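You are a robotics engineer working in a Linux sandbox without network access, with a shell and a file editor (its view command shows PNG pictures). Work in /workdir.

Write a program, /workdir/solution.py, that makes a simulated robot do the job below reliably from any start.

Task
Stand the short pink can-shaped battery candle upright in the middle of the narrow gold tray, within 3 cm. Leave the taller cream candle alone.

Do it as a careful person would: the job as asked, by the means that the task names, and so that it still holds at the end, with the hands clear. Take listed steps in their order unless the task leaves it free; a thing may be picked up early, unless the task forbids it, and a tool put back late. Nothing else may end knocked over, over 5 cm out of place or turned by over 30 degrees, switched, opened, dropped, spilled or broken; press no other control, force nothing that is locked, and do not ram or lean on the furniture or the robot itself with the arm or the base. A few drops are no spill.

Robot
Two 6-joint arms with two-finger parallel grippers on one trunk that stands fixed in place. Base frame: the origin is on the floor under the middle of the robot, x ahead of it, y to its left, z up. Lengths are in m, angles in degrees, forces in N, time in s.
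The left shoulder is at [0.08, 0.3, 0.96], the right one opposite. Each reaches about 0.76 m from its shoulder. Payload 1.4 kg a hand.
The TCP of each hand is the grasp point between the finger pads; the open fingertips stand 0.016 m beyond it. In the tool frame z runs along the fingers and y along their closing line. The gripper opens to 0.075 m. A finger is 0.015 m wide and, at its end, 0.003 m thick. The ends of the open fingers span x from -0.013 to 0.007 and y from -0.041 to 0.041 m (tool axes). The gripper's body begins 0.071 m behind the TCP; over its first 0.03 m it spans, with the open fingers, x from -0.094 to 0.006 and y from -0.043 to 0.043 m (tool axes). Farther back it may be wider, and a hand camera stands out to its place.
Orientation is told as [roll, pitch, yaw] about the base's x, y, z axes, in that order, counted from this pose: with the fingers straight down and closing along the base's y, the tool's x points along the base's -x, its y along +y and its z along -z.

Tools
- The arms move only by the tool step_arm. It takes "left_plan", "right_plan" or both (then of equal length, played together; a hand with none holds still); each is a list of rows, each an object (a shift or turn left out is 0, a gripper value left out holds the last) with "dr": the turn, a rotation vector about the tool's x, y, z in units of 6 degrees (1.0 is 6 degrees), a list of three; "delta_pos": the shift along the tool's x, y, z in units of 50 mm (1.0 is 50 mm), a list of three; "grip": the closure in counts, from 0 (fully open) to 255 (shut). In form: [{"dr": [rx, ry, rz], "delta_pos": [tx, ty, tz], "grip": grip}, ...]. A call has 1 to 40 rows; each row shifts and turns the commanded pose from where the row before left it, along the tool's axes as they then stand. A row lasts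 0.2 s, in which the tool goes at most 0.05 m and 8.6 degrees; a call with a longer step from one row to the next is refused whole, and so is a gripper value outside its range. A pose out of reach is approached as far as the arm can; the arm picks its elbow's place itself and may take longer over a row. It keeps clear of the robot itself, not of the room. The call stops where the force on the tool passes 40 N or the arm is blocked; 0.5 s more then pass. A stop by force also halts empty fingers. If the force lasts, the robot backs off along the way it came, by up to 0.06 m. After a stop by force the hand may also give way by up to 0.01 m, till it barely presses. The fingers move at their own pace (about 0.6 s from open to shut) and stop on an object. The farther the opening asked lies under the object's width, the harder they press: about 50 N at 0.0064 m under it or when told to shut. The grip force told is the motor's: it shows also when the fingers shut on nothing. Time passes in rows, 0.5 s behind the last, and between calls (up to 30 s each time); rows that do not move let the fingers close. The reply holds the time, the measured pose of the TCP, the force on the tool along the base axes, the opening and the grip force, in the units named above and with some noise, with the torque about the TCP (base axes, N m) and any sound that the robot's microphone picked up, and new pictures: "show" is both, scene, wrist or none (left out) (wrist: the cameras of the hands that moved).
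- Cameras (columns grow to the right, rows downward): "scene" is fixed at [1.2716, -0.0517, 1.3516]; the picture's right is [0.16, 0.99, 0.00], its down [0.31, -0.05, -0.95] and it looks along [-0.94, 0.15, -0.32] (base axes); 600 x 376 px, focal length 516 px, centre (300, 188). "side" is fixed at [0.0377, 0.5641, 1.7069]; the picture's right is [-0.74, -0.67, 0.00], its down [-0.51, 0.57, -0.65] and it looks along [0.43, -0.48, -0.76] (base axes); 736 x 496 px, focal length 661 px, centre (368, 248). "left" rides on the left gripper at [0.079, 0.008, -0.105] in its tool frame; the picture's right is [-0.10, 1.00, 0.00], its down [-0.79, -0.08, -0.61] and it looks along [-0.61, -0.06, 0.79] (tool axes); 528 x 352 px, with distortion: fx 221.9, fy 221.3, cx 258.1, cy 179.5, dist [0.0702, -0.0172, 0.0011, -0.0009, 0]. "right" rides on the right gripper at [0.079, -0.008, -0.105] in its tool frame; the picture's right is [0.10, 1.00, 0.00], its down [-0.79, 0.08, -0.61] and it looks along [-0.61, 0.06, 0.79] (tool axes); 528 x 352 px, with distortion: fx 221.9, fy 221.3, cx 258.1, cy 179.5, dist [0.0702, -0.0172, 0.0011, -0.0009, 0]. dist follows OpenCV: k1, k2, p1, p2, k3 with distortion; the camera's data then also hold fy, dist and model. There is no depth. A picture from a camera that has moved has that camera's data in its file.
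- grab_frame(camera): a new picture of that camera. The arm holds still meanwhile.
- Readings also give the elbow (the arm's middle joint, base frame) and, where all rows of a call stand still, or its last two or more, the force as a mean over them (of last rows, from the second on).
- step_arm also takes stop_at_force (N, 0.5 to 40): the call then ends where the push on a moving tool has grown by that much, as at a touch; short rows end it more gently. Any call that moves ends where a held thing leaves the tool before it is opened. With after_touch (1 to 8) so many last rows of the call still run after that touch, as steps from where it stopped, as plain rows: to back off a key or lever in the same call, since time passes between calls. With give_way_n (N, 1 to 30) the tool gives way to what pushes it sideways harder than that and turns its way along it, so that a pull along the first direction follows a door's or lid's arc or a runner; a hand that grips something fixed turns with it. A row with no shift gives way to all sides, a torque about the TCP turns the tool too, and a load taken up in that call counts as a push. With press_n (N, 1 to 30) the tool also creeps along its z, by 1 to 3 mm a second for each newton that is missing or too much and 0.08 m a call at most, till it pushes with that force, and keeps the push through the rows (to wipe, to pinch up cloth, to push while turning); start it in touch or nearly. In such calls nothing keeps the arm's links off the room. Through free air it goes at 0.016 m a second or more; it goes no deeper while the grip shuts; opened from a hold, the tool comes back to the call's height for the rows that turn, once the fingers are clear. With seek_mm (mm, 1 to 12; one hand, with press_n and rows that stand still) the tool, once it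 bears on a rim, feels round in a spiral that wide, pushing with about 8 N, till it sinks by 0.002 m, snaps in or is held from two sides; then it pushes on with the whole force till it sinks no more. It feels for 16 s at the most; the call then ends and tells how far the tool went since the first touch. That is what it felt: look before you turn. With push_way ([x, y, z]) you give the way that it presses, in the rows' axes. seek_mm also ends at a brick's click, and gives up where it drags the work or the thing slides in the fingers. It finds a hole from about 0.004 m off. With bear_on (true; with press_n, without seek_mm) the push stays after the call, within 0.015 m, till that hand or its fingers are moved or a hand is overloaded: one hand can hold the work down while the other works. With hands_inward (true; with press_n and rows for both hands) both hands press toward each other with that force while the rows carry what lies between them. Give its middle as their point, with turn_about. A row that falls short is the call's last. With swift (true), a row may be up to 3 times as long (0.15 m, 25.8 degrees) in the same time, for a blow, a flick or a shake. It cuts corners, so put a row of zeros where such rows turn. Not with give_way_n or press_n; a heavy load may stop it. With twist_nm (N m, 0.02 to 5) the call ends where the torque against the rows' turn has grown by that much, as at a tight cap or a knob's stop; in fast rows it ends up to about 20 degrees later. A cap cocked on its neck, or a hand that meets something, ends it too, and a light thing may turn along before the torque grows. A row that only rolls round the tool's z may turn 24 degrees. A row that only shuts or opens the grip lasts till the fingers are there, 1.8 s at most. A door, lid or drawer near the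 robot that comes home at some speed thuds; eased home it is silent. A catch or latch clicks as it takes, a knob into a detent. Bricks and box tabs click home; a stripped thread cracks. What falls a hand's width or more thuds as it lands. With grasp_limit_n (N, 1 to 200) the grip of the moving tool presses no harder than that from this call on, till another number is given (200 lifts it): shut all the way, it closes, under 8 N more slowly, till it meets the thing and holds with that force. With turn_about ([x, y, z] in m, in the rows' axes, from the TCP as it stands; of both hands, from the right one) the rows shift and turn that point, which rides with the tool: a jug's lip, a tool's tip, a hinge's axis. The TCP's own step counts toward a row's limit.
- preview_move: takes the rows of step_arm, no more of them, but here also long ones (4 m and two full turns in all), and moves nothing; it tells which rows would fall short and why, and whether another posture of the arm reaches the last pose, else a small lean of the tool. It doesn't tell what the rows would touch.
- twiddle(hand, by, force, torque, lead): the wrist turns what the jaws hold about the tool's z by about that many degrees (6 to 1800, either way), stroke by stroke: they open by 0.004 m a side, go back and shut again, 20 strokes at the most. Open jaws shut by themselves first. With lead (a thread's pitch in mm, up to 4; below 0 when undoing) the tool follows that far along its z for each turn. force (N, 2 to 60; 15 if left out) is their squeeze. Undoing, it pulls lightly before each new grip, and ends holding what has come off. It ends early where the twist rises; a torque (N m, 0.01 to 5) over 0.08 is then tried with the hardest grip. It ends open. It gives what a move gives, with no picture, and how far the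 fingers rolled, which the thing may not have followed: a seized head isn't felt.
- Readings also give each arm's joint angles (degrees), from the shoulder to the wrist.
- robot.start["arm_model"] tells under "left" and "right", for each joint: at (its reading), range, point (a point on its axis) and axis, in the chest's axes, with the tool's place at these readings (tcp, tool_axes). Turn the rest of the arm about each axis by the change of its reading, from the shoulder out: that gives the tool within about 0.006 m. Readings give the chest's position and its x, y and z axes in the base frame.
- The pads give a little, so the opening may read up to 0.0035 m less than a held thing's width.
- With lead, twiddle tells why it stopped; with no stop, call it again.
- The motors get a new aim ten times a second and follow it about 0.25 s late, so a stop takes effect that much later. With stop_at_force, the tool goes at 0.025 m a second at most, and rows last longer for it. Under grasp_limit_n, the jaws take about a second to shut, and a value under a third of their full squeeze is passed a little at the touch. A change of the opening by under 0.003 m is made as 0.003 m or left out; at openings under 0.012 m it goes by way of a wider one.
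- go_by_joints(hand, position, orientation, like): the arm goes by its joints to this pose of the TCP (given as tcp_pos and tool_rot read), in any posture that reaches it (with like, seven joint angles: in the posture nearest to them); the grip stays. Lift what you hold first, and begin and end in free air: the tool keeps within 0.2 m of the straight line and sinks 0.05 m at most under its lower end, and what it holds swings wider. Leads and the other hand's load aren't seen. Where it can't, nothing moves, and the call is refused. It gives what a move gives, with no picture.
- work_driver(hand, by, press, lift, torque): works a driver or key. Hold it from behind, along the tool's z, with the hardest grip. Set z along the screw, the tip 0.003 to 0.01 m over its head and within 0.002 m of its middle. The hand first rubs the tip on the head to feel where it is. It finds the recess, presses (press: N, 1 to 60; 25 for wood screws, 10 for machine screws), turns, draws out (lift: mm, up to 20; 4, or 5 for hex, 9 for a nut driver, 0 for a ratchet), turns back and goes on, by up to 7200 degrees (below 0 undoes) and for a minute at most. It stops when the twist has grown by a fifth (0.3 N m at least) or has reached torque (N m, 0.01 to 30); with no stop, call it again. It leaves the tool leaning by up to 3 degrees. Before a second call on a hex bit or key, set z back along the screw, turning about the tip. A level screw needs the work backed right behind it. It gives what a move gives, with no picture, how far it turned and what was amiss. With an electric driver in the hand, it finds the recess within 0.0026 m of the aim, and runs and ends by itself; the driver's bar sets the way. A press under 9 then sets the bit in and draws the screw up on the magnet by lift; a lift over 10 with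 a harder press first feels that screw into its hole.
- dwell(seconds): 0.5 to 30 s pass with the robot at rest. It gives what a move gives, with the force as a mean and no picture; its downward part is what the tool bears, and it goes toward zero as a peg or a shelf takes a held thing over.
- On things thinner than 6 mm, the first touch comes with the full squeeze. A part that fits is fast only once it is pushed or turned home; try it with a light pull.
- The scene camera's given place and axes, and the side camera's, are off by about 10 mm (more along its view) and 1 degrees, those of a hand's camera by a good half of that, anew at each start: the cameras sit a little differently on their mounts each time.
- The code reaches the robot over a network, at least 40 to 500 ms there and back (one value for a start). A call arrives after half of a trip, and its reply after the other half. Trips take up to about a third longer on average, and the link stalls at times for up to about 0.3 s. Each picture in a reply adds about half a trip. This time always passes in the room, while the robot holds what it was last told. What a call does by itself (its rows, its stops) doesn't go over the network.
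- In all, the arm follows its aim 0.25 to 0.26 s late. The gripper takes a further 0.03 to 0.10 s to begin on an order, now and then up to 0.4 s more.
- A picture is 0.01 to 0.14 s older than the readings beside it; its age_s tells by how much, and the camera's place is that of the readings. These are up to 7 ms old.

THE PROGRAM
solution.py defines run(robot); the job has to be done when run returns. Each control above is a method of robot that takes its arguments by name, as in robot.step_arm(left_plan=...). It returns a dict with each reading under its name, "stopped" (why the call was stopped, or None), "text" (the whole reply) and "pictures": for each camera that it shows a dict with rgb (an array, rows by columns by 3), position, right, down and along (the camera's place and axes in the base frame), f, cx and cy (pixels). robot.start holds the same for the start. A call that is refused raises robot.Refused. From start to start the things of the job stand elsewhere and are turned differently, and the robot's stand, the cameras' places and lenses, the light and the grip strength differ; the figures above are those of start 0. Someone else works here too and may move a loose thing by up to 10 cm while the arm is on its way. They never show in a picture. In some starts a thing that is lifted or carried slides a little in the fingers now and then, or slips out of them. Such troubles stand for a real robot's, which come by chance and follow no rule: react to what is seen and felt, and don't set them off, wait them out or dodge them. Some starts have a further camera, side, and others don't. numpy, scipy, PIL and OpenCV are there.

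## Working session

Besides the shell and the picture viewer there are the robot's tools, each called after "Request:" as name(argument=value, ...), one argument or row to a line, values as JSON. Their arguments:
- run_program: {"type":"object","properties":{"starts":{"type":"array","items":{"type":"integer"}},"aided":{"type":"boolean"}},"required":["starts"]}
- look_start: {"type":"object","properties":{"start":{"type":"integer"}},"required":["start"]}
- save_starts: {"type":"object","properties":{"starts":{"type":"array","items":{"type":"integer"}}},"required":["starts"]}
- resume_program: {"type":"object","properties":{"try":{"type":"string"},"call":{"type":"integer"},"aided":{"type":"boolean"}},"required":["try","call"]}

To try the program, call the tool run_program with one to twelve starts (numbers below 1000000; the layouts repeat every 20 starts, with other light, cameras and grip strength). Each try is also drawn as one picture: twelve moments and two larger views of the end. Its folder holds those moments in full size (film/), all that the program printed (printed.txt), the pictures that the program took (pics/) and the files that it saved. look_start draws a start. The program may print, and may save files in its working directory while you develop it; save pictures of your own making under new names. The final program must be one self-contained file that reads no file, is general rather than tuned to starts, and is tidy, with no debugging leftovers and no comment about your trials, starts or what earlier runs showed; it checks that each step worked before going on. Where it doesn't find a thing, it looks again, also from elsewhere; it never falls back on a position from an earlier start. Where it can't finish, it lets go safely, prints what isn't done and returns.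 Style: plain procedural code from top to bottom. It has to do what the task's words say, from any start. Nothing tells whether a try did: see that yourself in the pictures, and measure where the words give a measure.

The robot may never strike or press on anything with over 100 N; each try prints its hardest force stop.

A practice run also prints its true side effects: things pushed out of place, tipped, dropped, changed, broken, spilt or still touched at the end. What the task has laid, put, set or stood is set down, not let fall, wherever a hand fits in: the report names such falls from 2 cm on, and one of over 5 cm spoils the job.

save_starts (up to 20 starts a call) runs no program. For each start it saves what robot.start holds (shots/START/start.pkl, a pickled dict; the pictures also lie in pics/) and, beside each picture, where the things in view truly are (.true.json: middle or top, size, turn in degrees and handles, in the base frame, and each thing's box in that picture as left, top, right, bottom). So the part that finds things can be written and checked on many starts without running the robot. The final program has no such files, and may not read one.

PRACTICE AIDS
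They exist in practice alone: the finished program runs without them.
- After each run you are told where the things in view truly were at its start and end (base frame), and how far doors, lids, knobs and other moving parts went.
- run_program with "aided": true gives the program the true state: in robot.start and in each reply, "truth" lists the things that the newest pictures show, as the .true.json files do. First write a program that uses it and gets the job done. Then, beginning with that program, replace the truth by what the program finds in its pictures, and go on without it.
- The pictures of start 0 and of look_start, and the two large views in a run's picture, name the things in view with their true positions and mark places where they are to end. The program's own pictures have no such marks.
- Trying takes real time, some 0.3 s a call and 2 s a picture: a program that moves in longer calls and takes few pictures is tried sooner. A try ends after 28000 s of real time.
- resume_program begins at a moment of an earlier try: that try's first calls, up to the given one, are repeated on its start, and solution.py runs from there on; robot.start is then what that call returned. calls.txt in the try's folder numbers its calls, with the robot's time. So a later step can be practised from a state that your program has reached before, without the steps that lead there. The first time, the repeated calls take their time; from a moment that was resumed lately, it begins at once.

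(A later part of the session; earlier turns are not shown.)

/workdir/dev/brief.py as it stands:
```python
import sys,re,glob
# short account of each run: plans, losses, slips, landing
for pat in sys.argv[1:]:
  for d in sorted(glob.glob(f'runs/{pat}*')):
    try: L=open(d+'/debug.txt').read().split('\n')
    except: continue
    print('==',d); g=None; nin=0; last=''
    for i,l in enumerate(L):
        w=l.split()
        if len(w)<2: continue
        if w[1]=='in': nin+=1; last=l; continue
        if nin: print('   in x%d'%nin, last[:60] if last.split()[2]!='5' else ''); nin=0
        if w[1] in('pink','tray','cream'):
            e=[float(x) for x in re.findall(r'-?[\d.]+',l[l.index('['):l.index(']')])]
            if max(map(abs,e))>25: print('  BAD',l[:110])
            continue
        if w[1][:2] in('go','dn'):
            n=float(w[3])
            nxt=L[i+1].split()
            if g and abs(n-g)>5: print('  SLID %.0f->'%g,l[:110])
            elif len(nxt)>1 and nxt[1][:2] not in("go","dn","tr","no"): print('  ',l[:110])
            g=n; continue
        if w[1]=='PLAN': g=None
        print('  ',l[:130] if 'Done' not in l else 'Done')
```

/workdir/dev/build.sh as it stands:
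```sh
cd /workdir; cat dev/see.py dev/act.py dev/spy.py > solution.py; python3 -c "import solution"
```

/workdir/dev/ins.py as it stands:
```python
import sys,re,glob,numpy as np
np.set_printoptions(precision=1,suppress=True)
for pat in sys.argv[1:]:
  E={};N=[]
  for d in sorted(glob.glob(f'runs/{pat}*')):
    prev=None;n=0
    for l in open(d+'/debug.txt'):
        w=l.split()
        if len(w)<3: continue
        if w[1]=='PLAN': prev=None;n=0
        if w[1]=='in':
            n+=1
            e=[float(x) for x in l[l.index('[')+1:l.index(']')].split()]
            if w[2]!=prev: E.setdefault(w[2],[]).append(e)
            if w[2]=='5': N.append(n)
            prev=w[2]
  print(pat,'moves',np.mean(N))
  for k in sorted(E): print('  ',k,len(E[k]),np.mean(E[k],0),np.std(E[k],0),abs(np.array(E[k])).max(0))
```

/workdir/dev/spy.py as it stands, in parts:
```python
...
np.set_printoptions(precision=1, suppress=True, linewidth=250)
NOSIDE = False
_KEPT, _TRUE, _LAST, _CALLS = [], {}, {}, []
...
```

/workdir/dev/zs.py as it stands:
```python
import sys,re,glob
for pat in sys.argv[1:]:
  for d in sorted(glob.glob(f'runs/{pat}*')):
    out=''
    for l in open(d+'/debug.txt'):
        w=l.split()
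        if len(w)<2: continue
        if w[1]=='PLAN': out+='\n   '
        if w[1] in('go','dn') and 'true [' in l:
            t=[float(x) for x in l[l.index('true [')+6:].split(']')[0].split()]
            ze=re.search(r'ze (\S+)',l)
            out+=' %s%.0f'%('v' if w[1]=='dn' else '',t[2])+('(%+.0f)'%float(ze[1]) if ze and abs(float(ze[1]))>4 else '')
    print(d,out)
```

```bash
cd /workdir && python3 dev/brief.py 018; python3 dev/zs.py 018; python3 dev/ins.py 018
```

```text
== runs/018_start142
   #11 PLAN right [500. -16. 920.] lean 40 cost 0.0 pull 0.00 cream 0.142 [0. 0.]
   in x1 #12 in 0 [-12.5 -7.8 7.6] E [-0.7 3.8 -1.3] m0.93 v1.00 u1.1
   #13 lost pink m0.01 v1.00 u0.5
   #25 PLAN right [500. -28. 920.] lean 40 cost 0.0 pull 0.00 cream 0.061 [0. 0.]
   in x7 
   #66 PLAN left tray lean 40 cost 0.0 pull 0.00 cream 0.272 [0. 0.]
   in x8 
   #106 pose z 4.6 tilt [ 0.1 -0.8] 0 [1.7, 1.5, 1.8, 1.9]
   #110 off [ 4. -1.4 0.6] true [ 3. -2. 4.]
   Done
== runs/018_start146
   #11 PLAN right tray lean 51 cost 0.7 pull 0.00 cream 0.026 [0. 0.]
   in x11 
   #62 pose z 3.7 tilt [ 0.5 -0.4] 0 [1.9, 1.7, 1.8, 1.6]
   #66 off [ 2.2 -0. -0.3] true [0. 0. 4.]
   Done
== runs/018_start150
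   #11 PLAN left tray lean 61 cost 2.0 pull 0.03 cream 0.064 [0. 0.]
   in x7 
   #58 pose z 4.0 tilt [ 0.3 -0.9] 0 [1.6, 1.8, 1.9, 1.8]
   #62 off [1. 3.4 0. ] true [0. 3. 4.]
   Done
== runs/018_start152
   #11 PLAN left tray lean 64 cost 2.9 pull 0.03 cream 0.120 [0. 0.]
   in x1 #12 in 0 [ 5. -4.9 1.5] E [-1.2 3.7 0.1] m0.92 v0.92 u0.8 es
   #13 lost pink m0.09 v1.00 u1.3
   #25 PLAN right tray lean 64 cost 4.2 pull 0.00 cream 0.035 [-20. 0.]
   in x8 
   #77 pose z 5.1 tilt [ 0.4 -1.6] 0 [1.7, 1.8, 1.9, 1.9]
   #81 off [3.6 5.3 1.1] true [3. 6. 4.]
   Done
== runs/018_start155
   #11 PLAN left tray lean 51 cost 0.1 pull 0.00 cream 0.038 [0. 0.]
   in x8 
   #79 pose z 4.4 tilt [ 1.2 -1.5] 0 [1.9, 1.8, 1.6, 1.8]
   #83 off [4.3 3.9 0.4] true [2. 4. 4.]
   Done
== runs/018_start157
   #11 PLAN right tray lean 57 cost 0.8 pull 0.00 cream 0.111 [0. 0.]
   in x9 
   #58 pose z 5.0 tilt [0.6 0.1] 0 [1.3, 1.9, 1.7, 1.9]
   #62 off [0.7 0.3 1. ] true [ 0. -1. 4.]
   Done
== runs/018_start164
   #11 PLAN left tray lean 59 cost 1.5 pull 0.03 cream 0.227 [0. 0.]
   in x7 
   #36 PLAN left tray lean 59 cost 1.2 pull 0.00 cream 0.239 [0. 0.]
   in x14 
  SLID 62-> #58 go grip 78.6 h0.92 foot [-135.4 -56.8 14.3] true [-131.1 -63.9 16. ] 7 m0.99 v0.25 u0.2 ze 5.4 w 71.8/51 q
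   #94 pose z 4.3 tilt [-0. -1.3] 0 [1.3, 1.0, 1.9, 1.8]
   #98 off [-0.8 -0.6 0.3] true [ 0. -1. 4.]
   Done
== runs/018_start170
   #11 PLAN left tray lean 61 cost 2.0 pull 0.03 cream 0.063 [0. 0.]
   in x8 
   #65 pose z 4.7 tilt [ 0.7 -1.7] 0 [1.6, 1.8, 1.7, 1.9]
   #69 off [0.1 5.1 0.7] true [-1. 4. 4.]
   Done
runs/018_start142 
   
    20(-9) 30 15 15 14 19(-7) v14(+4) v5 v1 v1(+5) v2(+6)
    20(-10) 28 27 26 28 29 32(+4) 28 v23 v9(-6) v5 v5(+4)
runs/018_start146 
    18(-11) 24 29 29 28 31 28 31 31 v31 v24 v13 v12 v7 v5 v4(+4)
runs/018_start150 
    11(-18) 28 27 34 27 29 33 31 31 31 29 v24 v11(-4) v8 v5 v4
runs/018_start152 
   
    13(-16) 24(+8) 5(-8) 25 23 23 23 22 27 28 28 v24 v19 v16 v8 v5 v5(+5)
runs/018_start155 
    15(-14) 28 28 18 18 21 21 33 27(-4) 34 31 29 28 30 32 v25 v19 v12 v7 v4 v4(+5)
runs/018_start157 
    13(-16) 20(+5) 23(-5) 28 29 29 29 29 30 31 v21 v19(+6) v6(-6) v4 v4(+5)
runs/018_start164 
    -0(-10) v-0(+5) v-0(+5)
    14(-16) 26 16(+5) 21(-6) 27 27 27 27 29 30 27 29 v27(+5) v11(-7) v11 v4 v4(+5)
runs/018_start170 
    14(-16) 24 25 32 27 28 31 30 31 27 32 v30(+6) v15(-7) v13 v13(+6) v4 v4(+5)
018 moves 8.7
   0 12 [-1.1 -5.7 -0.9] [5.5 3.6 5.3] [12.5 12.4  9.7]
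   1 10 [-3.5  0.6  3.3] [2.  1.3 7.5] [ 8.7  2.8 14.1]
   2 10 [3.6 2.  3.4] [2.2 1.7 4.5] [ 6.6  4.2 12.4]
   3 10 [-1.1  0.8 -0.3] [1.7 1.9 2.1] [3.4 2.9 2.9]
   4 10 [ 0.7  0.2 -0.1] [1.  1.2 1. ] [3.3 2.4 2. ]
   5 10 [-0.2 -0.1  1.4] [1.6 1.  1.6] [2.9 2.1 4.7]
```

```bash
cd /workdir && cut -c1-200 runs/018_start164/debug.txt; grep " in " runs/018_start146/debug.txt | cut -c1-200
```

```text
#3 tray [2.1 1.8] support 2.70 rival 0.10 {3: 1.9, 2: 1.9, 0: 2.0}
#7 pink [0.3 2.8] support 3.30 rival 0.15 {3: 1.8, 2: 1.9, 1: 1.9, 0: 1.9}
#11 cream [-2.3 1.8] support 1.98 rival 0.29 {3: 1.8, 2: 1.7, 1: 1.7}
#11 PLAN left tray lean 59 cost 1.5 pull 0.03 cream 0.227 [0. 0.]
#12 in 0 [ 0.3 -2.1 -6.8] E [1. 2. 0.5] m1.00 v0.90 u0.3 est-true [-0.3 1.2 0.2] ze 10.3 w 74.9/0 q3 33 F [-5 3 -5]
#13 in 1 [-3.8 2.8 14.1] E [1.5 3.5 0.6] m0.88 v1.00 u1.1 est-true [-2.1 1.6 0.1] ze -13.2 w 74.9/0 q3 79 F [ 5 -3 2]
#14 in 2 [5.5 3.5 0.5] E [1.2 3.1 0.9] m0.96 v1.00 u0.8 est-true [-1.5 2.1 0.1] ze 1.0 w 74.9/0 q3 76 F [-5 4 -2]
#15 in 3 [-3.1 2. -2.8] E [1. 2.5 1.3] m0.98 v1.00 u0.8 est-true [-1.2 2.3 0.1] ze 4.0 w 74.9/0 q3 64 F [-6 4 -1]
#16 in 3 [-2.2 -0.3 -2.2] E [1. 2.3 1.3] m0.98 v1.00 u0.5 est-true [-1.1 2.4 0.1] ze 2.8 w 74.9/0 q3 64 F [ 1 -1 0]
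#17 in 4 [ 3.3 -0.1 1.9] E [1. 2.2 1.3] m0.94 v1.00 u0.3 est-true [-1. 2.4 0.1] ze -2.2 w 74.9/0 q3 58 F [-6 3 -1]
#18 in 5 [-1.7 -0.8 0. ] E [0.9 2.2 1. ] m0.91 v1.00 u0.5 est-true [-1.1 2.1 0.1] ze 0.8 w 74.9/0 q3 38 F [-12 8 -4]
#22 tray [2. 1.9] support 1.72 rival 0.03 {1: 1.9, 0: 1.9}
#22 go grip 80.1 h0.86 foot [-170.1 -90.2 1.3] true [-168.5 -91.7 -0. ] 1 unseen ze -10.5 w 70.8/46 q3 33 F [-5 3 0]
#23 dn grip 80.5 h0.85 foot [-168.7 -91.9 1.3] true [-167.5 -93.7 -0. ] 0 unseen ze 5.2 w 70.8/46 q3 36 F [ 7 -5 2]
#24 dn grip 80.2 h0.91 foot [-169.5 -91.8 2.5] true [-167.7 -92.3 -0. ] 1 unseen ze 5.4 w 70.8/46 q3 40 F [14 -8 4]
#28 tray [1.3 1.4] support 2.67 rival 0.11 {3: 1.9, 2: 1.9, 0: 2.0}
#32 pink [-0.6 2.9] support 3.38 rival 0.15 {3: 1.8, 2: 1.9, 1: 2.0, 0: 1.8}
#36 cream [-2.8 1.8] support 2.33 rival 0.22 {3: 1.8, 2: 1.6, 1: 1.7, 0: 1.6}
#36 PLAN left tray lean 59 cost 1.2 pull 0.00 cream 0.239 [0. 0.]
#37 in 0 [-1.6 -2.7 -4.7] E [1.1 2. 0.4] m0.99 v0.92 u0.3 est-true [-1.7 0.6 0.2] ze 8.1 w 74.9/0 q3 42 F [-4 3 -4]
#38 in 1 [-4.5 0.2 9.8] E [1.4 3.3 0.3] m0.88 v1.00 u0.9 est-true [-3.1 0.6 0.1] ze -9.0 w 74.9/0 q3 84 F [ 5 -3 2]
#39 in 2 [6.6 1.8 2.3] E [1.2 2.8 0.4] m0.96 v1.00 u0.8 est-true [-2.5 0.6 0.1] ze -0.8 w 74.9/0 q3 81 F [-5 4 -1]
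#40 in 3 [-2.4 2.1 -2.7] E [0.9 2.2 1.2] m0.98 v1.00 u0.9 est-true [-2.2 1.4 0.2] ze 3.9 w 74.9/0 q3 70 F [-5 3 -2]
#41 in 3 [-1.7 2.5 -0.1] E [0.9 2.1 1.4] m0.97 v1.00 u0.7 est-true [-2.1 1.8 0.2] ze 1.1 w 74.9/0 q3 70 F [ 3 -2 0]
#42 in 3 [0.6 1.8 0.9] E [0.8 2.1 1.5] m0.97 v1.00 u0.4 est-true [-2.1 2. 0.2] ze -0.9 w 74.9/0 q3 70 F [ 1 -2 -2]
#43 in 3 [ 0.6 -0.3 0.8] E [0.8 2. 1.5] m0.98 v1.00 u0.2 est-true [-2. 2.1 0.2] ze -0.9 w 74.9/0 q3 70 F [ 2 -3 0]
#44 in 4 [ 0.7 -1.2 0.1] E [0.9 2. 1.3] m1.00 v1.00 u0.4 est-true [-2. 1.8 0.2] ze -0.6 w 74.9/0 q3 64 F [-6 4 -2]
#45 in 4 [ 0.2 -1.4 -1.4] E [0.9 1.9 1.3] m0.98 v1.00 u0.3 est-true [-2. 1.6 0.2] ze 1.4 w 74.9/0 q3 64 F [-5 3 -2]
#46 in 4 [-0.5 -1.6 0.3] E [0.9 1.9 1.2] m0.98 v1.00 u0.6 est-true [-2. 1.1 0.2] ze -0.2 w 74.9/0 q3 64 F [-6 3 -1]
#47 in 4 [-0.8 -1.6 -0.4] E [0.9 1.9 1.1] m0.98 v1.00 u0.7 est-true [-2. 0.6 0.2] ze 0.7 w 74.9/0 q3 64 F [1 0 1]
#48 in 4 [-0.8 -1.6 -0.5] E [0.9 1.9 0.9] m0.99 v1.00 u0.3 est-true [-2. 0.4 0.2] ze 0.6 w 74.9/0 q3 64 F [1 1 0]
#49 in 4 [-0.4 0.4 1.4] E [0.9 2. 0.9] m0.95 v1.00 u0.3 est-true [-2.1 0.3 0.2] ze -1.1 w 74.9/0 q3 65 F [-2 2 0]
#50 in 5 [2.2 1. 0.5] E [0.9 2.1 0.9] m0.92 v1.00 u0.3 est-true [-2.1 0.3 0.2] ze -0.9 w 74.9/0 q3 54 F [-6 5 -2]
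#54 tray [1.2 1.5] support 1.73 rival 0.04 {1: 1.9, 0: 1.9}
#54 go grip 62.2 h0.86 foot [-172.2 -85.8 13.2] true [-169.4 -89.2 14. ] 3 unseen ze -15.7 w 71.0/47 q3 44 F [-6 5 -5]
#56 go grip 62.0 h0.89 foot [-155.9 -70.8 27. ] true [-151.9 -72.3 26. ] 1 m1.00 v0.21 u0.4 ze -1.3 w 71.0/47 q3 49 F [ 4 -3 0]
#58 go grip 78.6 h0.92 foot [-135.4 -56.8 14.3] true [-131.1 -63.9 16. ] 7 m0.99 v0.25 u0.2 ze 5.4 w 71.8/51 q3 51 F [ 5 -4 0]
#60 go grip 78.0 h0.86 foot [-135.3 -52.5 21.1] true [-131.6 -56.1 21. ] 2 m0.99 v0.26 u0.3 ze -6.3 w 71.5/50 q3 66 F [ 6 -5 0]
#62 go grip 78.5 h0.95 foot [-134.9 -52.4 28.9] true [-131.8 -54.7 27. ] 1 m1.00 v0.22 u0.2 ze 0.3 w 71.5/50 q3 68 F [ 6 -3 -1]
#64 go grip 78.5 h0.92 foot [-115.4 -45. 27.6] true [-111.8 -45.6 27. ] 1 m1.00 v0.29 u0.4 ze -0.8 w 71.5/50 q3 69 F [ 1 -1 0]
#66 go grip 78.5 h0.89 foot [-96.7 -36. 28. ] true [-93.9 -36.4 27. ] 1 m0.99 v0.28 u0.2 ze -1.5 w 71.5/50 q3 69 F [-5 3 -4]
#68 go grip 78.2 h0.99 foot [-76.2 -28.8 27.3] true [-72.7 -29.7 27. ] 1 m0.98 v0.27 u0.2 ze -1.7 w 71.5/50 q3 68 F [-6 2 -3]
#70 go grip 78.3 h0.83 foot [-55.2 -24.2 29.3] true [-52.8 -24.5 29. ] 0 m0.99 v0.25 u0.3 ze 1.2 w 71.5/50 q3 65 F [-7 3 -3]
#72 go grip 78.4 h0.95 foot [-34. -15.5 30.3] true [-32.4 -17.2 30. ] 1 m0.97 v0.23 u0.3 ze 1.8 w 71.5/50 q3 61 F [-6 0 -2]
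#74 go grip 78.5 h0.96 foot [-12.4 -7.3 26.8] true [-13.1 -7.7 27. ] 2 m1.00 v0.22 u0.8 ze -1.7 w 71.5/50 q3 59 F [-7 2 -3]
#76 go grip 78.4 h0.95 foot [-0.4 0.5 28.9] true [-1.4 -0.2 29. ] 1 m1.00 v0.19 u0.4 ze 0.8 w 71.5/50 q3 59 F [-3 0 -2]
#78 dn grip 78.6 h0.94 foot [ 1.1 -1.5 26.5] true [ 0.2 -1.4 27. ] 1 m0.99 v0.20 u0.3 ze 5.4 w 71.5/50 q3 60 F [ 2 -3 0]
#80 dn grip 78.2 h0.90 foot [-0.6 1.4 10.7] true [-1.6 1.2 11. ] 2 m0.87 v0.32 u0.9 ze -6.7 w 71.5/50 q3 63 F [ 6 -2 -1]
#82 dn grip 78.4 h0.91 foot [ 1.6 -1.1 10. ] true [ 0.2 -1.4 11. ] 1 m0.87 v0.31 u0.6 ze 3.2 w 71.5/50 q3 64 F [0 1 0]
#84 dn grip 78.6 h0.86 foot [1.7 0.1 3.8] true [-0.6 -0.8 4. ] 1 m0.82 v0.36 u0.5 ze -0.6 w 71.5/50 q3 66 F [-1 -1 -3]
#86 dn grip 78.6 h0.87 foot [ 1.2 -0.1 3.3] true [-0.6 -0.8 4. ] 0 m0.82 v0.36 u0.9 ze 4.6 w 71.5/50 q3 67 F [ 2 -1 -3]
#90 tray [2.9 2. ] support 1.60 rival 0.12 {3: 1.6, 2: 1.5, 0: 1.7}
#94 pink [2.3 0.8] support 1.43 rival 0.00 {3: 1.6, 2: 1.4, 1: 1.0, 0: 1.4}
#94 pose z 4.3 tilt [-0. -1.3] 0 [1.3, 1.0, 1.9, 1.8]
#98 cream [-0.9 3.9] support 2.61 rival 0.20 {3: 1.8, 2: 1.6, 1: 1.6, 0: 1.9}
#98 off [-0.8 -0.6 0.3] true [ 0. -1. 4.]
#98 Done: the pink candle stands in the middle of the gold tray.
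#12 in 0 [-0.7 -0.9 -8.7] E [-0.4 -2.2 0.4] m0.92 v0.95 u0.4 est-true [-0.8 -5.2 -0.1] ze 6.2 w 75.1/0 q3 80 F [2 2 3]
#13 in 1 [-1.5 2.1 -0.5] E [-0.5 -1.4 0.5] m0.88 v1.00 u0.6 est-true [-1.8 -4.9 -0.2] ze -0.6 w 75.1/0 q3 107 F [2 1 2]
#14 in 2 [3.3 2.6 7.7] E [-0.6 -1.3 1. ] m0.93 v1.00 u0.6 est-true [-1.7 -4.3 -0.2] ze -6.5 w 75.1/0 q3 109 F [-3 0 -1]
#15 in 3 [-0.5 2.7 -0.9] E [-0.8 -1.5 1.6] m0.93 v1.00 u0.6 est-true [-1.5 -3.5 -0.2] ze 1.3 w 75.1/0 q3 102 F [-4 -2 0]
#16 in 3 [-1.3 2. 0. ] E [-0.7 -1.6 1.6] m0.93 v1.00 u0.5 est-true [-1.5 -3.2 -0.2] ze 0.3 w 75.1/0 q3 102 F [-4 -2 -1]
#17 in 3 [-0.7 -1.4 0.8] E [-0.6 -1.7 1.5] m0.96 v1.00 u0.3 est-true [-1.4 -3.4 -0.2] ze -0.5 w 75.1/0 q3 102 F [-1 -1 -2]
#18 in 4 [ 1. -1.9 -0.7] E [-0.6 -1.8 1. ] m0.91 v1.00 u0.6 est-true [-1.4 -4.1 -0.2] ze 0.5 w 75.1/0 q3 99 F [-4 -1 -1]
#19 in 4 [-1. -1.8 -0.6] E [-0.6 -1.8 0.8] m0.85 v1.00 u0.3 est-true [-1.5 -4.3 -0.2] ze 0.7 w 75.1/0 q3 98 F [-4 -2 0]
#20 in 4 [ 0.5 -1.7 0. ] E [-0.6 -1.8 0.7] m0.90 v1.00 u0.6 est-true [-1.5 -4.8 -0.2] ze 0.0 w 75.1/0 q3 98 F [-3 -1 -2]
#21 in 4 [-0.3 0.9 0.3] E [-0.5 -1.9 0.8] m0.93 v1.00 u0.2 est-true [-1.4 -4.7 -0.2] ze -0.1 w 75.1/0 q3 98 F [4 2 1]
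#22 in 5 [1. 1.3 1. ] E [-0.6 -1.8 0.8] m0.80 v1.00 u0.3 est-true [-1.4 -4.6 -0.2] ze -0.9 w 75.1/0 q3 92 F [-5 -1 -1]
#66 Done: the pink candle stands in the middle of the gold tray.
```

Request:
run_program(
  starts=[180,181,182,183,184,185,186,187,188,189,190,191],
  aided=true,
)

```text
start 180: the program ran to its end; ended at 113 s after 81 calls; force stops 0; side effects: none; picture: runs/019_start180/film.png
truly, at the start (base frame, m): battery candle middle [0.547, 0.086, 0.976], turned -49.0 degrees; candle tray top [0.514, 0.351, 0.924], turned -103.0 degrees; gold candle tray middle [0.514, 0.351, 0.929], turned -103.0 degrees; pink candle button middle [0.536, 0.076, 1.01], slid to -0.0 (shut 0.0, open 0.002); battery candle middle [0.58, -0.092, 0.993], turned -90.0 degrees; cream candle button middle [0.565, -0.092, 1.045], slid to -0.0 (shut 0.0, open 0.002); sponge middle [0.72, -0.4, 0.936]
truly, at the end (base frame, m): battery candle middle [0.518, 0.352, 0.98], turned -18.0 degrees; candle tray top [0.514, 0.351, 0.924], turned -103.0 degrees; pink candle button middle [0.513, 0.338, 1.014], slid to -0.0 (shut 0.0, open 0.002); gold candle tray middle [0.514, 0.351, 0.929], turned -103.0 degrees
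truly, parts that move: pink candle button slides from 0 (shut) to 2 (open) mm: -0 at the start, -0 to -0 on the way, -0 at the end; cream candle button slides from 0 (shut) to 2 (open) mm: -0 at the start, -0 to -0 on the way, -0 at the end; purple gift box lid turns from 0 (shut) to 115 (open) degrees: 0.1 at the start, 0.1 to 0.1 on the way, 0.1 at the end
#65 Done: the pink candle stands in the middle of the gold tray.

start 181: the program ran to its end; ended at 115 s after 79 calls; force stops 0; side effects: none; picture: runs/019_start181/film.png
truly, at the start (base frame, m): battery candle middle [0.593, -0.087, 0.976], turned -118.0 degrees; candle tray top [0.525, 0.096, 0.924], turned 166.0 degrees; gold candle tray middle [0.525, 0.096, 0.929], turned 166.0 degrees; battery candle middle [0.63, -0.232, 0.993], turned -90.0 degrees; cream candle button middle [0.615, -0.232, 1.045], slid to -0.0 (shut 0.0, open 0.002); pink candle button middle [0.58, -0.08, 1.01], slid to -0.0 (shut 0.0, open 0.002)
truly, at the end (base frame, m): battery candle middle [0.528, 0.099, 0.98], turned -98.0 degrees; candle tray top [0.525, 0.096, 0.924], turned 166.0 degrees; cream candle button middle [0.615, -0.232, 1.045], slid to -0.0 (shut 0.0, open 0.002); pink candle button middle [0.513, 0.101, 1.014], slid to -0.0 (shut 0.0, open 0.002); battery candle middle [0.63, -0.232, 0.993], turned -90.0 degrees
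truly, parts that move: cream candle button slides from 0 (shut) to 2 (open) mm: -0 at the start, -0 to -0 on the way, -0 at the end; pink candle button slides from 0 (shut) to 2 (open) mm: -0 at the start, -0 to -0 on the way, -0 at the end; purple gift box lid turns from 0 (shut) to 115 (open) degrees: 0.1 at the start, 0.1 to 0.1 on the way, 0.1 at the end
#61 Done: the pink candle stands in the middle of the gold tray.

start 182: the program ran to its end; ended at 160 s after 128 calls; force stops 0; side effects: none; picture: runs/019_start182/film.png
truly, at the start (base frame, m): battery candle middle [0.59, -0.124, 0.976], turned 134.0 degrees; candle tray top [0.581, 0.115, 0.924], turned -69.0 degrees; gold candle tray middle [0.581, 0.115, 0.929], turned -69.0 degrees; battery candle middle [0.63, -0.369, 0.993], turned -90.0 degrees; pink candle button middle [0.601, -0.114, 1.01], slid to -0.0 (shut 0.0, open 0.002)
truly, at the end (base frame, m): battery candle middle [0.582, 0.117, 0.98], turned 166.0 degrees; candle tray top [0.581, 0.115, 0.924], turned -69.0 degrees; cream candle button middle [0.615, -0.369, 1.045], slid to -0.0 (shut 0.0, open 0.002); battery candle middle [0.63, -0.369, 0.993], turned -90.0 degrees; pink candle button middle [0.586, 0.131, 1.014], slid to -0.0 (shut 0.0, open 0.002)
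truly, parts that move: pink candle button slides from 0 (shut) to 2 (open) mm: -0 at the start, -0 to -0 on the way, -0 at the end; cream candle button slides from 0 (shut) to 2 (open) mm: -0 at the start, -0 to -0 on the way, -0 at the end; purple gift box lid turns from 0 (shut) to 115 (open) degrees: 0.1 at the start, 0.1 to 0.1 on the way, 0.1 at the end; spray bottle trigger turns from 0 (shut) to 20 (open) degrees: -0 at the start, -0 to -0 on the way, -0 at the end
#100 Done: the pink candle stands in the middle of the gold tray.

start 183: the program ran to its end; ended at 212 s after 132 calls; force stops 0; side effects: none; picture: runs/019_start183/film.png
truly, at the start (base frame, m): battery candle middle [0.501, -0.182, 0.976], turned -58.0 degrees; candle tray top [0.578, 0.239, 0.924], turned -92.0 degrees; pink candle button middle [0.488, -0.19, 1.01], slid to -0.0 (shut 0.0, open 0.002); gold candle tray middle [0.578, 0.239, 0.929], turned -92.0 degrees; battery candle middle [0.666, -0.3, 0.993], turned -90.0 degrees; cream candle button middle [0.651, -0.3, 1.045], slid to -0.0 (shut 0.0, open 0.002)
truly, at the end (base frame, m): battery candle middle [0.583, 0.24, 0.98], turned -15.0 degrees; candle tray top [0.578, 0.239, 0.924], turned -92.0 degrees; pink candle button middle [0.579, 0.225, 1.014], slid to -0.0 (shut 0.0, open 0.002); cream candle button middle [0.651, -0.3, 1.045], slid to -0.0 (shut 0.0, open 0.002); gold candle tray middle [0.578, 0.239, 0.929], turned -92.0 degrees; battery candle middle [0.666, -0.3, 0.993], turned -90.0 degrees
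truly, parts that move: pink candle button slides from 0 (shut) to 2 (open) mm: -0 at the start, -0 to -0 on the way, -0 at the end; cream candle button slides from 0 (shut) to 2 (open) mm: -0 at the start, -0 to -0 on the way, -0 at the end; purple gift box lid turns from 0 (shut) to 115 (open) degrees: 0.1 at the start, 0.1 to 0.1 on the way, 0.1 at the end
#106 Done: the pink candle stands in the middle of the gold tray.

start 184: the program ran to its end; ended at 104 s after 81 calls; force stops 0; side effects: none; picture: runs/019_start184/film.png
truly, at the start (base frame, m): battery candle middle [0.603, -0.078, 0.976], turned 114.0 degrees; candle tray top [0.676, 0.103, 0.924], turned 35.0 degrees; pink candle button middle [0.617, -0.072, 1.01], slid to -0.0 (shut 0.0, open 0.002); gold candle tray middle [0.676, 0.103, 0.929], turned 35.0 degrees; battery candle middle [0.73, -0.349, 0.993], turned -90.0 degrees; cream candle button middle [0.715, -0.349, 1.045], slid to -0.0 (shut 0.0, open 0.002)
truly, at the end (base frame, m): battery candle middle [0.682, 0.103, 0.98], turned 130.0 degrees; candle tray top [0.676, 0.103, 0.924], turned 35.0 degrees
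truly, parts that move: pink candle button slides from 0 (shut) to 2 (open) mm: -0 at the start, -0 to -0 on the way, -0 at the end; cream candle button slides from 0 (shut) to 2 (open) mm: -0 at the start, -0 to -0 on the way, -0 at the end; purple gift box lid turns from 0 (shut) to 115 (open) degrees: 0.1 at the start, 0.1 to 0.1 on the way, 0.1 at the end
#66 Done: the pink candle stands in the middle of the gold tray.

start 185: the program ran to its end; ended at 186 s after 126 calls; force stops 0; side effects: none; picture: runs/019_start185/film.png
truly, at the start (base frame, m): battery candle middle [0.467, -0.017, 0.976], turned -92.0 degrees; candle tray top [0.582, 0.265, 0.924], turned -98.0 degrees; gold candle tray middle [0.582, 0.265, 0.929], turned -98.0 degrees; pink candle button middle [0.452, -0.017, 1.01], slid to -0.0 (shut 0.0, open 0.002); battery candle middle [0.58, -0.097, 0.993], turned -90.0 degrees; cream candle button middle [0.565, -0.097, 1.045], slid to -0.0 (shut 0.0, open 0.002); sponge middle [0.72, -0.2, 0.936]
truly, at the end (base frame, m): battery candle middle [0.586, 0.267, 0.98], turned -63.0 degrees; candle tray top [0.582, 0.265, 0.924], turned -98.0 degrees; pink candle button middle [0.572, 0.261, 1.014], slid to -0.0 (shut 0.0, open 0.002); gold candle tray middle [0.582, 0.265, 0.929], turned -98.0 degrees
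truly, parts that move: pink candle button slides from 0 (shut) to 2 (open) mm: -0 at the start, -0 to -0 on the way, -0 at the end; cream candle button slides from 0 (shut) to 2 (open) mm: -0 at the start, -0 to -0 on the way, -0 at the end; purple gift box lid turns from 0 (shut) to 115 (open) degrees: 0.1 at the start, 0.1 to 0.1 on the way, 0.1 at the end
#101 Done: the pink candle stands in the middle of the gold tray.

start 186: the program ran to its end; ended at 102 s after 73 calls; force stops 0; side effects: none; picture: runs/019_start186/film.png
truly, at the start (base frame, m): battery candle middle [0.551, -0.119, 0.976], turned 172.0 degrees; candle tray top [0.542, 0.08, 0.924], turned 53.0 degrees; battery candle middle [0.574, -0.25, 0.993], turned -90.0 degrees; cream candle button middle [0.559, -0.25, 1.045], slid to -0.0 (shut 0.0, open 0.002); gold candle tray middle [0.542, 0.08, 0.929], turned 53.0 degrees; pink candle button middle [0.553, -0.104, 1.01], slid to -0.0 (shut 0.0, open 0.002)
truly, at the end (base frame, m): battery candle middle [0.539, 0.079, 0.98], turned -169.0 degrees; candle tray top [0.542, 0.08, 0.924], turned 53.0 degrees; cream candle button middle [0.559, -0.25, 1.045], slid to -0.0 (shut 0.0, open 0.002); battery candle middle [0.574, -0.25, 0.993], turned -90.0 degrees
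truly, parts that move: cream candle button slides from 0 (shut) to 2 (open) mm: -0 at the start, -0 to -0 on the way, -0 at the end; pink candle button slides from 0 (shut) to 2 (open) mm: -0 at the start, -0 to -0 on the way, -0 at the end; purple gift box lid turns from 0 (shut) to 115 (open) degrees: 0.1 at the start, 0.1 to 0.1 on the way, 0.1 at the end
#58 Done: the pink candle stands in the middle of the gold tray.

start 187: the program ran to its end; ended at 143 s after 95 calls; force stops 0; side effects: none; picture: runs/019_start187/film.png
truly, at the start (base frame, m): battery candle middle [0.514, 0.036, 0.976], turned -68.0 degrees; candle tray top [0.396, 0.228, 0.924], turned 114.0 degrees; gold candle tray middle [0.396, 0.228, 0.929], turned 114.0 degrees; pink candle button middle [0.5, 0.03, 1.01], slid to -0.0 (shut 0.0, open 0.002); orange-handled panda mug middle [0.717, 0.245, 0.96], turned -90.0 degrees; cream candle button middle [0.515, -0.077, 1.045], slid to -0.0 (shut 0.0, open 0.002); battery candle middle [0.53, -0.077, 0.993], turned -90.0 degrees; sponge middle [0.67, -0.4, 0.936]
truly, at the end (base frame, m): battery candle middle [0.401, 0.228, 0.98], turned -40.0 degrees; candle tray top [0.396, 0.228, 0.924], turned 114.0 degrees; pink candle button middle [0.391, 0.217, 1.014], slid to -0.0 (shut 0.0, open 0.002); gold candle tray middle [0.396, 0.228, 0.929], turned 114.0 degrees; cream candle button middle [0.515, -0.077, 1.045], slid to -0.0 (shut 0.0, open 0.002); sponge middle [0.67, -0.4, 0.936]
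truly, parts that move: pink candle button slides from 0 (shut) to 2 (open) mm: -0 at the start, -0 to -0 on the way, -0 at the end; cream candle button slides from 0 (shut) to 2 (open) mm: -0 at the start, -0 to -0 on the way, -0 at the end; purple gift box lid turns from 0 (shut) to 115 (open) degrees: 0.1 at the start, 0.1 to 0.1 on the way, 0.1 at the end
#76 Done: the pink candle stands in the middle of the gold tray.

start 188: the program ran to its end; ended at 125 s after 83 calls; force stops 0; side effects: none; picture: runs/019_start188/film.png
truly, at the start (base frame, m): battery candle middle [0.506, -0.031, 0.976], turned -40.0 degrees; candle tray top [0.506, 0.165, 0.924], turned 113.0 degrees; gold candle tray middle [0.506, 0.165, 0.929], turned 113.0 degrees; pink candle button middle [0.496, -0.043, 1.01], slid to -0.0 (shut 0.0, open 0.002); orange-handled panda mug middle [0.717, 0.295, 0.96], turned -90.0 degrees; purple gift box lid middle [0.699, 0.12, 1.036], turned to 0.1 degrees (shut 0.0, open 115.0); gift box middle [0.705, 0.12, 0.977], turned -90.0 degrees; cream candle button middle [0.59, -0.2, 1.045], slid to -0.0 (shut 0.0, open 0.002)
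truly, at the end (base frame, m): battery candle middle [0.511, 0.166, 0.98], turned -19.0 degrees; candle tray top [0.506, 0.165, 0.924], turned 113.0 degrees; pink candle button middle [0.506, 0.152, 1.014], slid to -0.0 (shut 0.0, open 0.002); cream candle button middle [0.59, -0.2, 1.045], slid to -0.0 (shut 0.0, open 0.002); gold candle tray middle [0.506, 0.165, 0.929], turned 113.0 degrees; battery candle middle [0.605, -0.2, 0.993], turned -90.0 degrees
truly, parts that move: pink candle button slides from 0 (shut) to 2 (open) mm: -0 at the start, -0 to -0 on the way, -0 at the end; purple gift box lid turns from 0 (shut) to 115 (open) degrees: 0.1 at the start, 0.1 to 0.1 on the way, 0.1 at the end; cream candle button slides from 0 (shut) to 2 (open) mm: -0 at the start, -0 to -0 on the way, -0 at the end
#66 Done: the pink candle stands in the middle of the gold tray.

start 189: the program ran to its end; ended at 108 s after 83 calls; force stops 0; side effects: none; picture: runs/019_start189/film.png
truly, at the start (base frame, m): battery candle middle [0.575, -0.077, 0.976], turned 17.0 degrees; candle tray top [0.519, 0.175, 0.924], turned 131.0 degrees; gold candle tray middle [0.519, 0.175, 0.929], turned 131.0 degrees; pink candle button middle [0.579, -0.091, 1.01], slid to -0.0 (shut 0.0, open 0.002); battery candle middle [0.697, -0.2, 0.993], turned -90.0 degrees; cream candle button middle [0.682, -0.2, 1.045], slid to -0.0 (shut 0.0, open 0.002)
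truly, at the end (base frame, m): battery candle middle [0.52, 0.177, 0.98], turned 40.0 degrees; candle tray top [0.519, 0.175, 0.924], turned 131.0 degrees; pink candle button middle [0.529, 0.165, 1.014], slid to -0.0 (shut 0.0, open 0.002); gold candle tray middle [0.519, 0.175, 0.929], turned 131.0 degrees
truly, parts that move: pink candle button slides from 0 (shut) to 2 (open) mm: -0 at the start, -0 to -0 on the way, -0 at the end; cream candle button slides from 0 (shut) to 2 (open) mm: -0 at the start, -0 to -0 on the way, -0 at the end; purple gift box lid turns from 0 (shut) to 115 (open) degrees: 0.1 at the start, 0.1 to 0.1 on the way, 0.1 at the end
#69 Done: the pink candle stands in the middle of the gold tray.

start 190: the program ran to its end; ended at 134 s after 87 calls; force stops 0; side effects: none; picture: runs/019_start190/film.png
truly, at the start (base frame, m): battery candle middle [0.603, -0.081, 0.976], turned -133.0 degrees; candle tray top [0.685, 0.132, 0.924], turned 104.0 degrees; battery candle middle [0.68, -0.193, 0.993], turned -90.0 degrees; pink candle button middle [0.592, -0.071, 1.01], slid to -0.0 (shut 0.0, open 0.002); cream candle button middle [0.665, -0.193, 1.045], slid to -0.0 (shut 0.0, open 0.002); gold candle tray middle [0.685, 0.132, 0.929], turned 104.0 degrees
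truly, at the end (base frame, m): battery candle middle [0.686, 0.133, 0.98], turned -117.0 degrees; candle tray top [0.685, 0.132, 0.924], turned 104.0 degrees
truly, parts that move: pink candle button slides from 0 (shut) to 2 (open) mm: -0 at the start, -0 to -0 on the way, -0 at the end; cream candle button slides from 0 (shut) to 2 (open) mm: -0 at the start, -0 to -0 on the way, -0 at the end; purple gift box lid turns from 0 (shut) to 115 (open) degrees: 0.1 at the start, 0.1 to 0.1 on the way, 0.1 at the end
#69 Done: the pink candle stands in the middle of the gold tray.

start 191: the program ran to its end; ended at 115 s after 79 calls; force stops 0; side effects: none; picture: runs/019_start191/film.png
truly, at the start (base frame, m): battery candle middle [0.558, 0.144, 0.976], turned 30.0 degrees; candle tray top [0.523, 0.402, 0.924], turned -69.0 degrees; gold candle tray middle [0.523, 0.402, 0.929], turned -69.0 degrees; battery candle middle [0.63, -0.058, 0.993], turned -90.0 degrees; cream candle button middle [0.615, -0.058, 1.045], slid to -0.0 (shut 0.0, open 0.002)
truly, at the end (base frame, m): battery candle middle [0.527, 0.403, 0.98], turned 59.0 degrees; candle tray top [0.523, 0.402, 0.924], turned -69.0 degrees; pink candle button middle [0.54, 0.395, 1.014], slid to -0.0 (shut 0.0, open 0.002); gold candle tray middle [0.523, 0.402, 0.929], turned -69.0 degrees
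truly, parts that move: cream candle button slides from 0 (shut) to 2 (open) mm: -0 at the start, -0 to -0 on the way, -0 at the end; pink candle button slides from 0 (shut) to 2 (open) mm: -0 at the start, -0 to -0 on the way, -0 at the end; purple gift box lid turns from 0 (shut) to 115 (open) degrees: 0.1 at the start, 0.1 to 0.1 on the way, 0.1 at the end
#64 Done: the pink candle stands in the middle of the gold tray.
```

```bash
cd /workdir && python3 dev/brief.py 019 | grep -v "pose z\|Done\| off " | cut -c1-120; python3 dev/zs.py 019 | grep -v "^ *$"; python3 dev/ins.py 019
```

```text
== runs/019_start180
   #11 PLAN left tray lean 40 cost 0.0 pull 0.00 cream 0.073 [0. 0.]
   in x8 
== runs/019_start181
   #11 PLAN right tray lean 51 cost 0.1 pull 0.00 cream 0.044 [0. 0.]
   in x10 
== runs/019_start182
   #11 PLAN right [496. -16. 920.] lean 40 cost 0.0 pull 0.00 cream 0.145 [0. 0.]
   in x7 
   #52 PLAN left tray lean 40 cost 0.0 pull 0.00 cream 0.288 [0. 0.]
   in x10 
== runs/019_start183
   #11 PLAN right [520. 0. 920.] lean 40 cost 0.0 pull 0.00 cream 0.098 [0. 0.]
   in x6 
   #51 PLAN left tray lean 40 cost 0.0 pull 0.00 cream 0.249 [0. 0.]
   in x9 
== runs/019_start184
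   #11 PLAN left tray lean 62 cost 2.3 pull 0.03 cream 0.226 [0. 0.]
   in x7 
== runs/019_start185
   #11 PLAN left tray lean 40 cost 0.0 pull 0.00 cream 0.070 [0. 0.]
   in x7 
  SLID 53-> #28 go grip 74.4 h0.79 foot [-168.5 43.1 8.1] true [-166.2 43.3 9. ] 0 m0.80 v0.38 u0.9 ze -0.1 w 70.8/51 q3
   #50 PLAN left tray lean 40 cost 0.0 pull 0.00 cream 0.104 [0. 0.]
   in x7 
== runs/019_start186
   #11 PLAN right tray lean 52 cost 0.7 pull 0.00 cream 0.026 [0. 0.]
   in x6 
== runs/019_start187
   #11 PLAN left tray lean 40 cost 0.3 pull 0.00 cream 0.036 [-20. 0.]
   in x1 #12 in 0 [-1.6 -2.6 -5.5] E [-0.2 1.1 0.7] m0.94 v1.00 u0.3 
   #13 lost pink m0.04 v1.00 u0.5
   #25 PLAN left tray lean 40 cost 0.1 pull 0.00 cream 0.050 [0. 0.]
   in x9 
   #38 no tray 0.11533489826321427
== runs/019_start188
   #11 PLAN left tray lean 40 cost 0.0 pull 0.00 cream 0.115 [0. 0.]
   in x11 
== runs/019_start189
   #11 PLAN left tray lean 56 cost 0.6 pull 0.00 cream 0.100 [0. 0.]
   in x6 
   #21 no tray 0.06614162944740043
   #25 no tray 0.15848210742464205
   #37 no tray 0.3449402437957638
== runs/019_start190
   #11 PLAN left tray lean 61 cost 2.0 pull 0.03 cream 0.065 [0. 0.]
   in x1 #12 in 0 [ 4. -10.5 -4.3] E [ 1.2 3.2 -0.1] m0.98 v1.00 u0.8
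   #13 lost pink m0.05 v1.00 u1.0
   #25 PLAN left tray lean 61 cost 1.7 pull 0.00 cream 0.156 [0. 0.]
   in x6 
== runs/019_start191
   #11 PLAN left tray lean 40 cost 0.0 pull 0.00 cream 0.106 [0. 0.]
   in x7 
runs/019_start180 
    20(-10) 32 27 29 30 26 29 28 28 29 28 v22 v9(-6) v6 v4
runs/019_start181 
    15(-15) 15 23(-4) 28 24 28 28 29 v28 v20 v16(+4) v10 v5 v5(+5)
runs/019_start182 
    19(-10) 23 24 30(+4) 24 v18 v9 v5 v0 v0(+5) v1(+5)
    20(-11) 26 32 25 30 31 30 28 v18 v15 v10 v5 v4
runs/019_start183 
    20(-9) 15 16 15 13 22 v17 v7 v1 v1(+5) v1(+5)
    19(-10) 29 30 28 28 30 30 26(-4) 28 29 29 v25 v14 v10 v4 v5(+5)
runs/019_start184 
    10(-19) 27 25 26 31 28 25 31 29 30 29 v22 v10(-4) v11(+5) v5 v4
runs/019_start185 
    19(-11) 20 17 9 v9(+4) v2 v0 v1(+5) v1(+5)
    20(-10) 32(+6) 24(-4) 25 28 28 27 30 29 29 v24 v16 v11 v7 v5 v5(+5)
runs/019_start186 
    14(-15) 18(+6) 25(-4) 29 29 28 29 29 32 30 v30 v23 v14 v7 v7(+4)
runs/019_start187 
    19(-10) 34(+6) 31 29 29 30 31 29 32 30 v21 v12(-9) v8 v8(+5)
runs/019_start188 
    20(-9) 28 30 30 31 32 31 31 29 29 v22 v13 v9 v5 v4 v4(+6)
runs/019_start189 
    11(-18) 28 29 30 29 31 30 29 30 29 31 v22 v15 v11 v6 v4
runs/019_start190 
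    16(-13) 12(-4) 30 29 30 30 30 30 v20 v14 v9 v5 v4(+4)
runs/019_start191 
    19(-11) 20(+4) 29 27 28 28 27 28 26 28 29 v23 v16 v8 v5 v5(+5)
019 moves 7.875
   0 17 [-0.3 -3.1 -1.1] [4.4 5.8 4. ] [ 8.3 12.5  8.4]
   1 15 [-4.1  0.8 -2.4] [2.3 3.2 5.5] [ 8.6  6.2 10.3]
   2 15 [3.6 0.9 8. ] [2.3 3.8 4.4] [ 7.7  6.8 13.3]
   3 15 [-0.4 -0.2  0.2] [1.2 1.1 3.4] [3.  2.3 5.2]
   4 15 [-0.2 -0.2  0.3] [1.3 0.8 1.8] [3.5 2.2 6.7]
   5 15 [-0.3  0.1  1. ] [0.9 0.7 1.9] [1.7 1.2 7.3]
```

```bash
cd /workdir && sed -i 's/^NOSIDE = False/NOSIDE = True/' dev/spy.py && sh dev/build.sh && grep -n "^NOSIDE" solution.py
```

```text
875:NOSIDE = True
```

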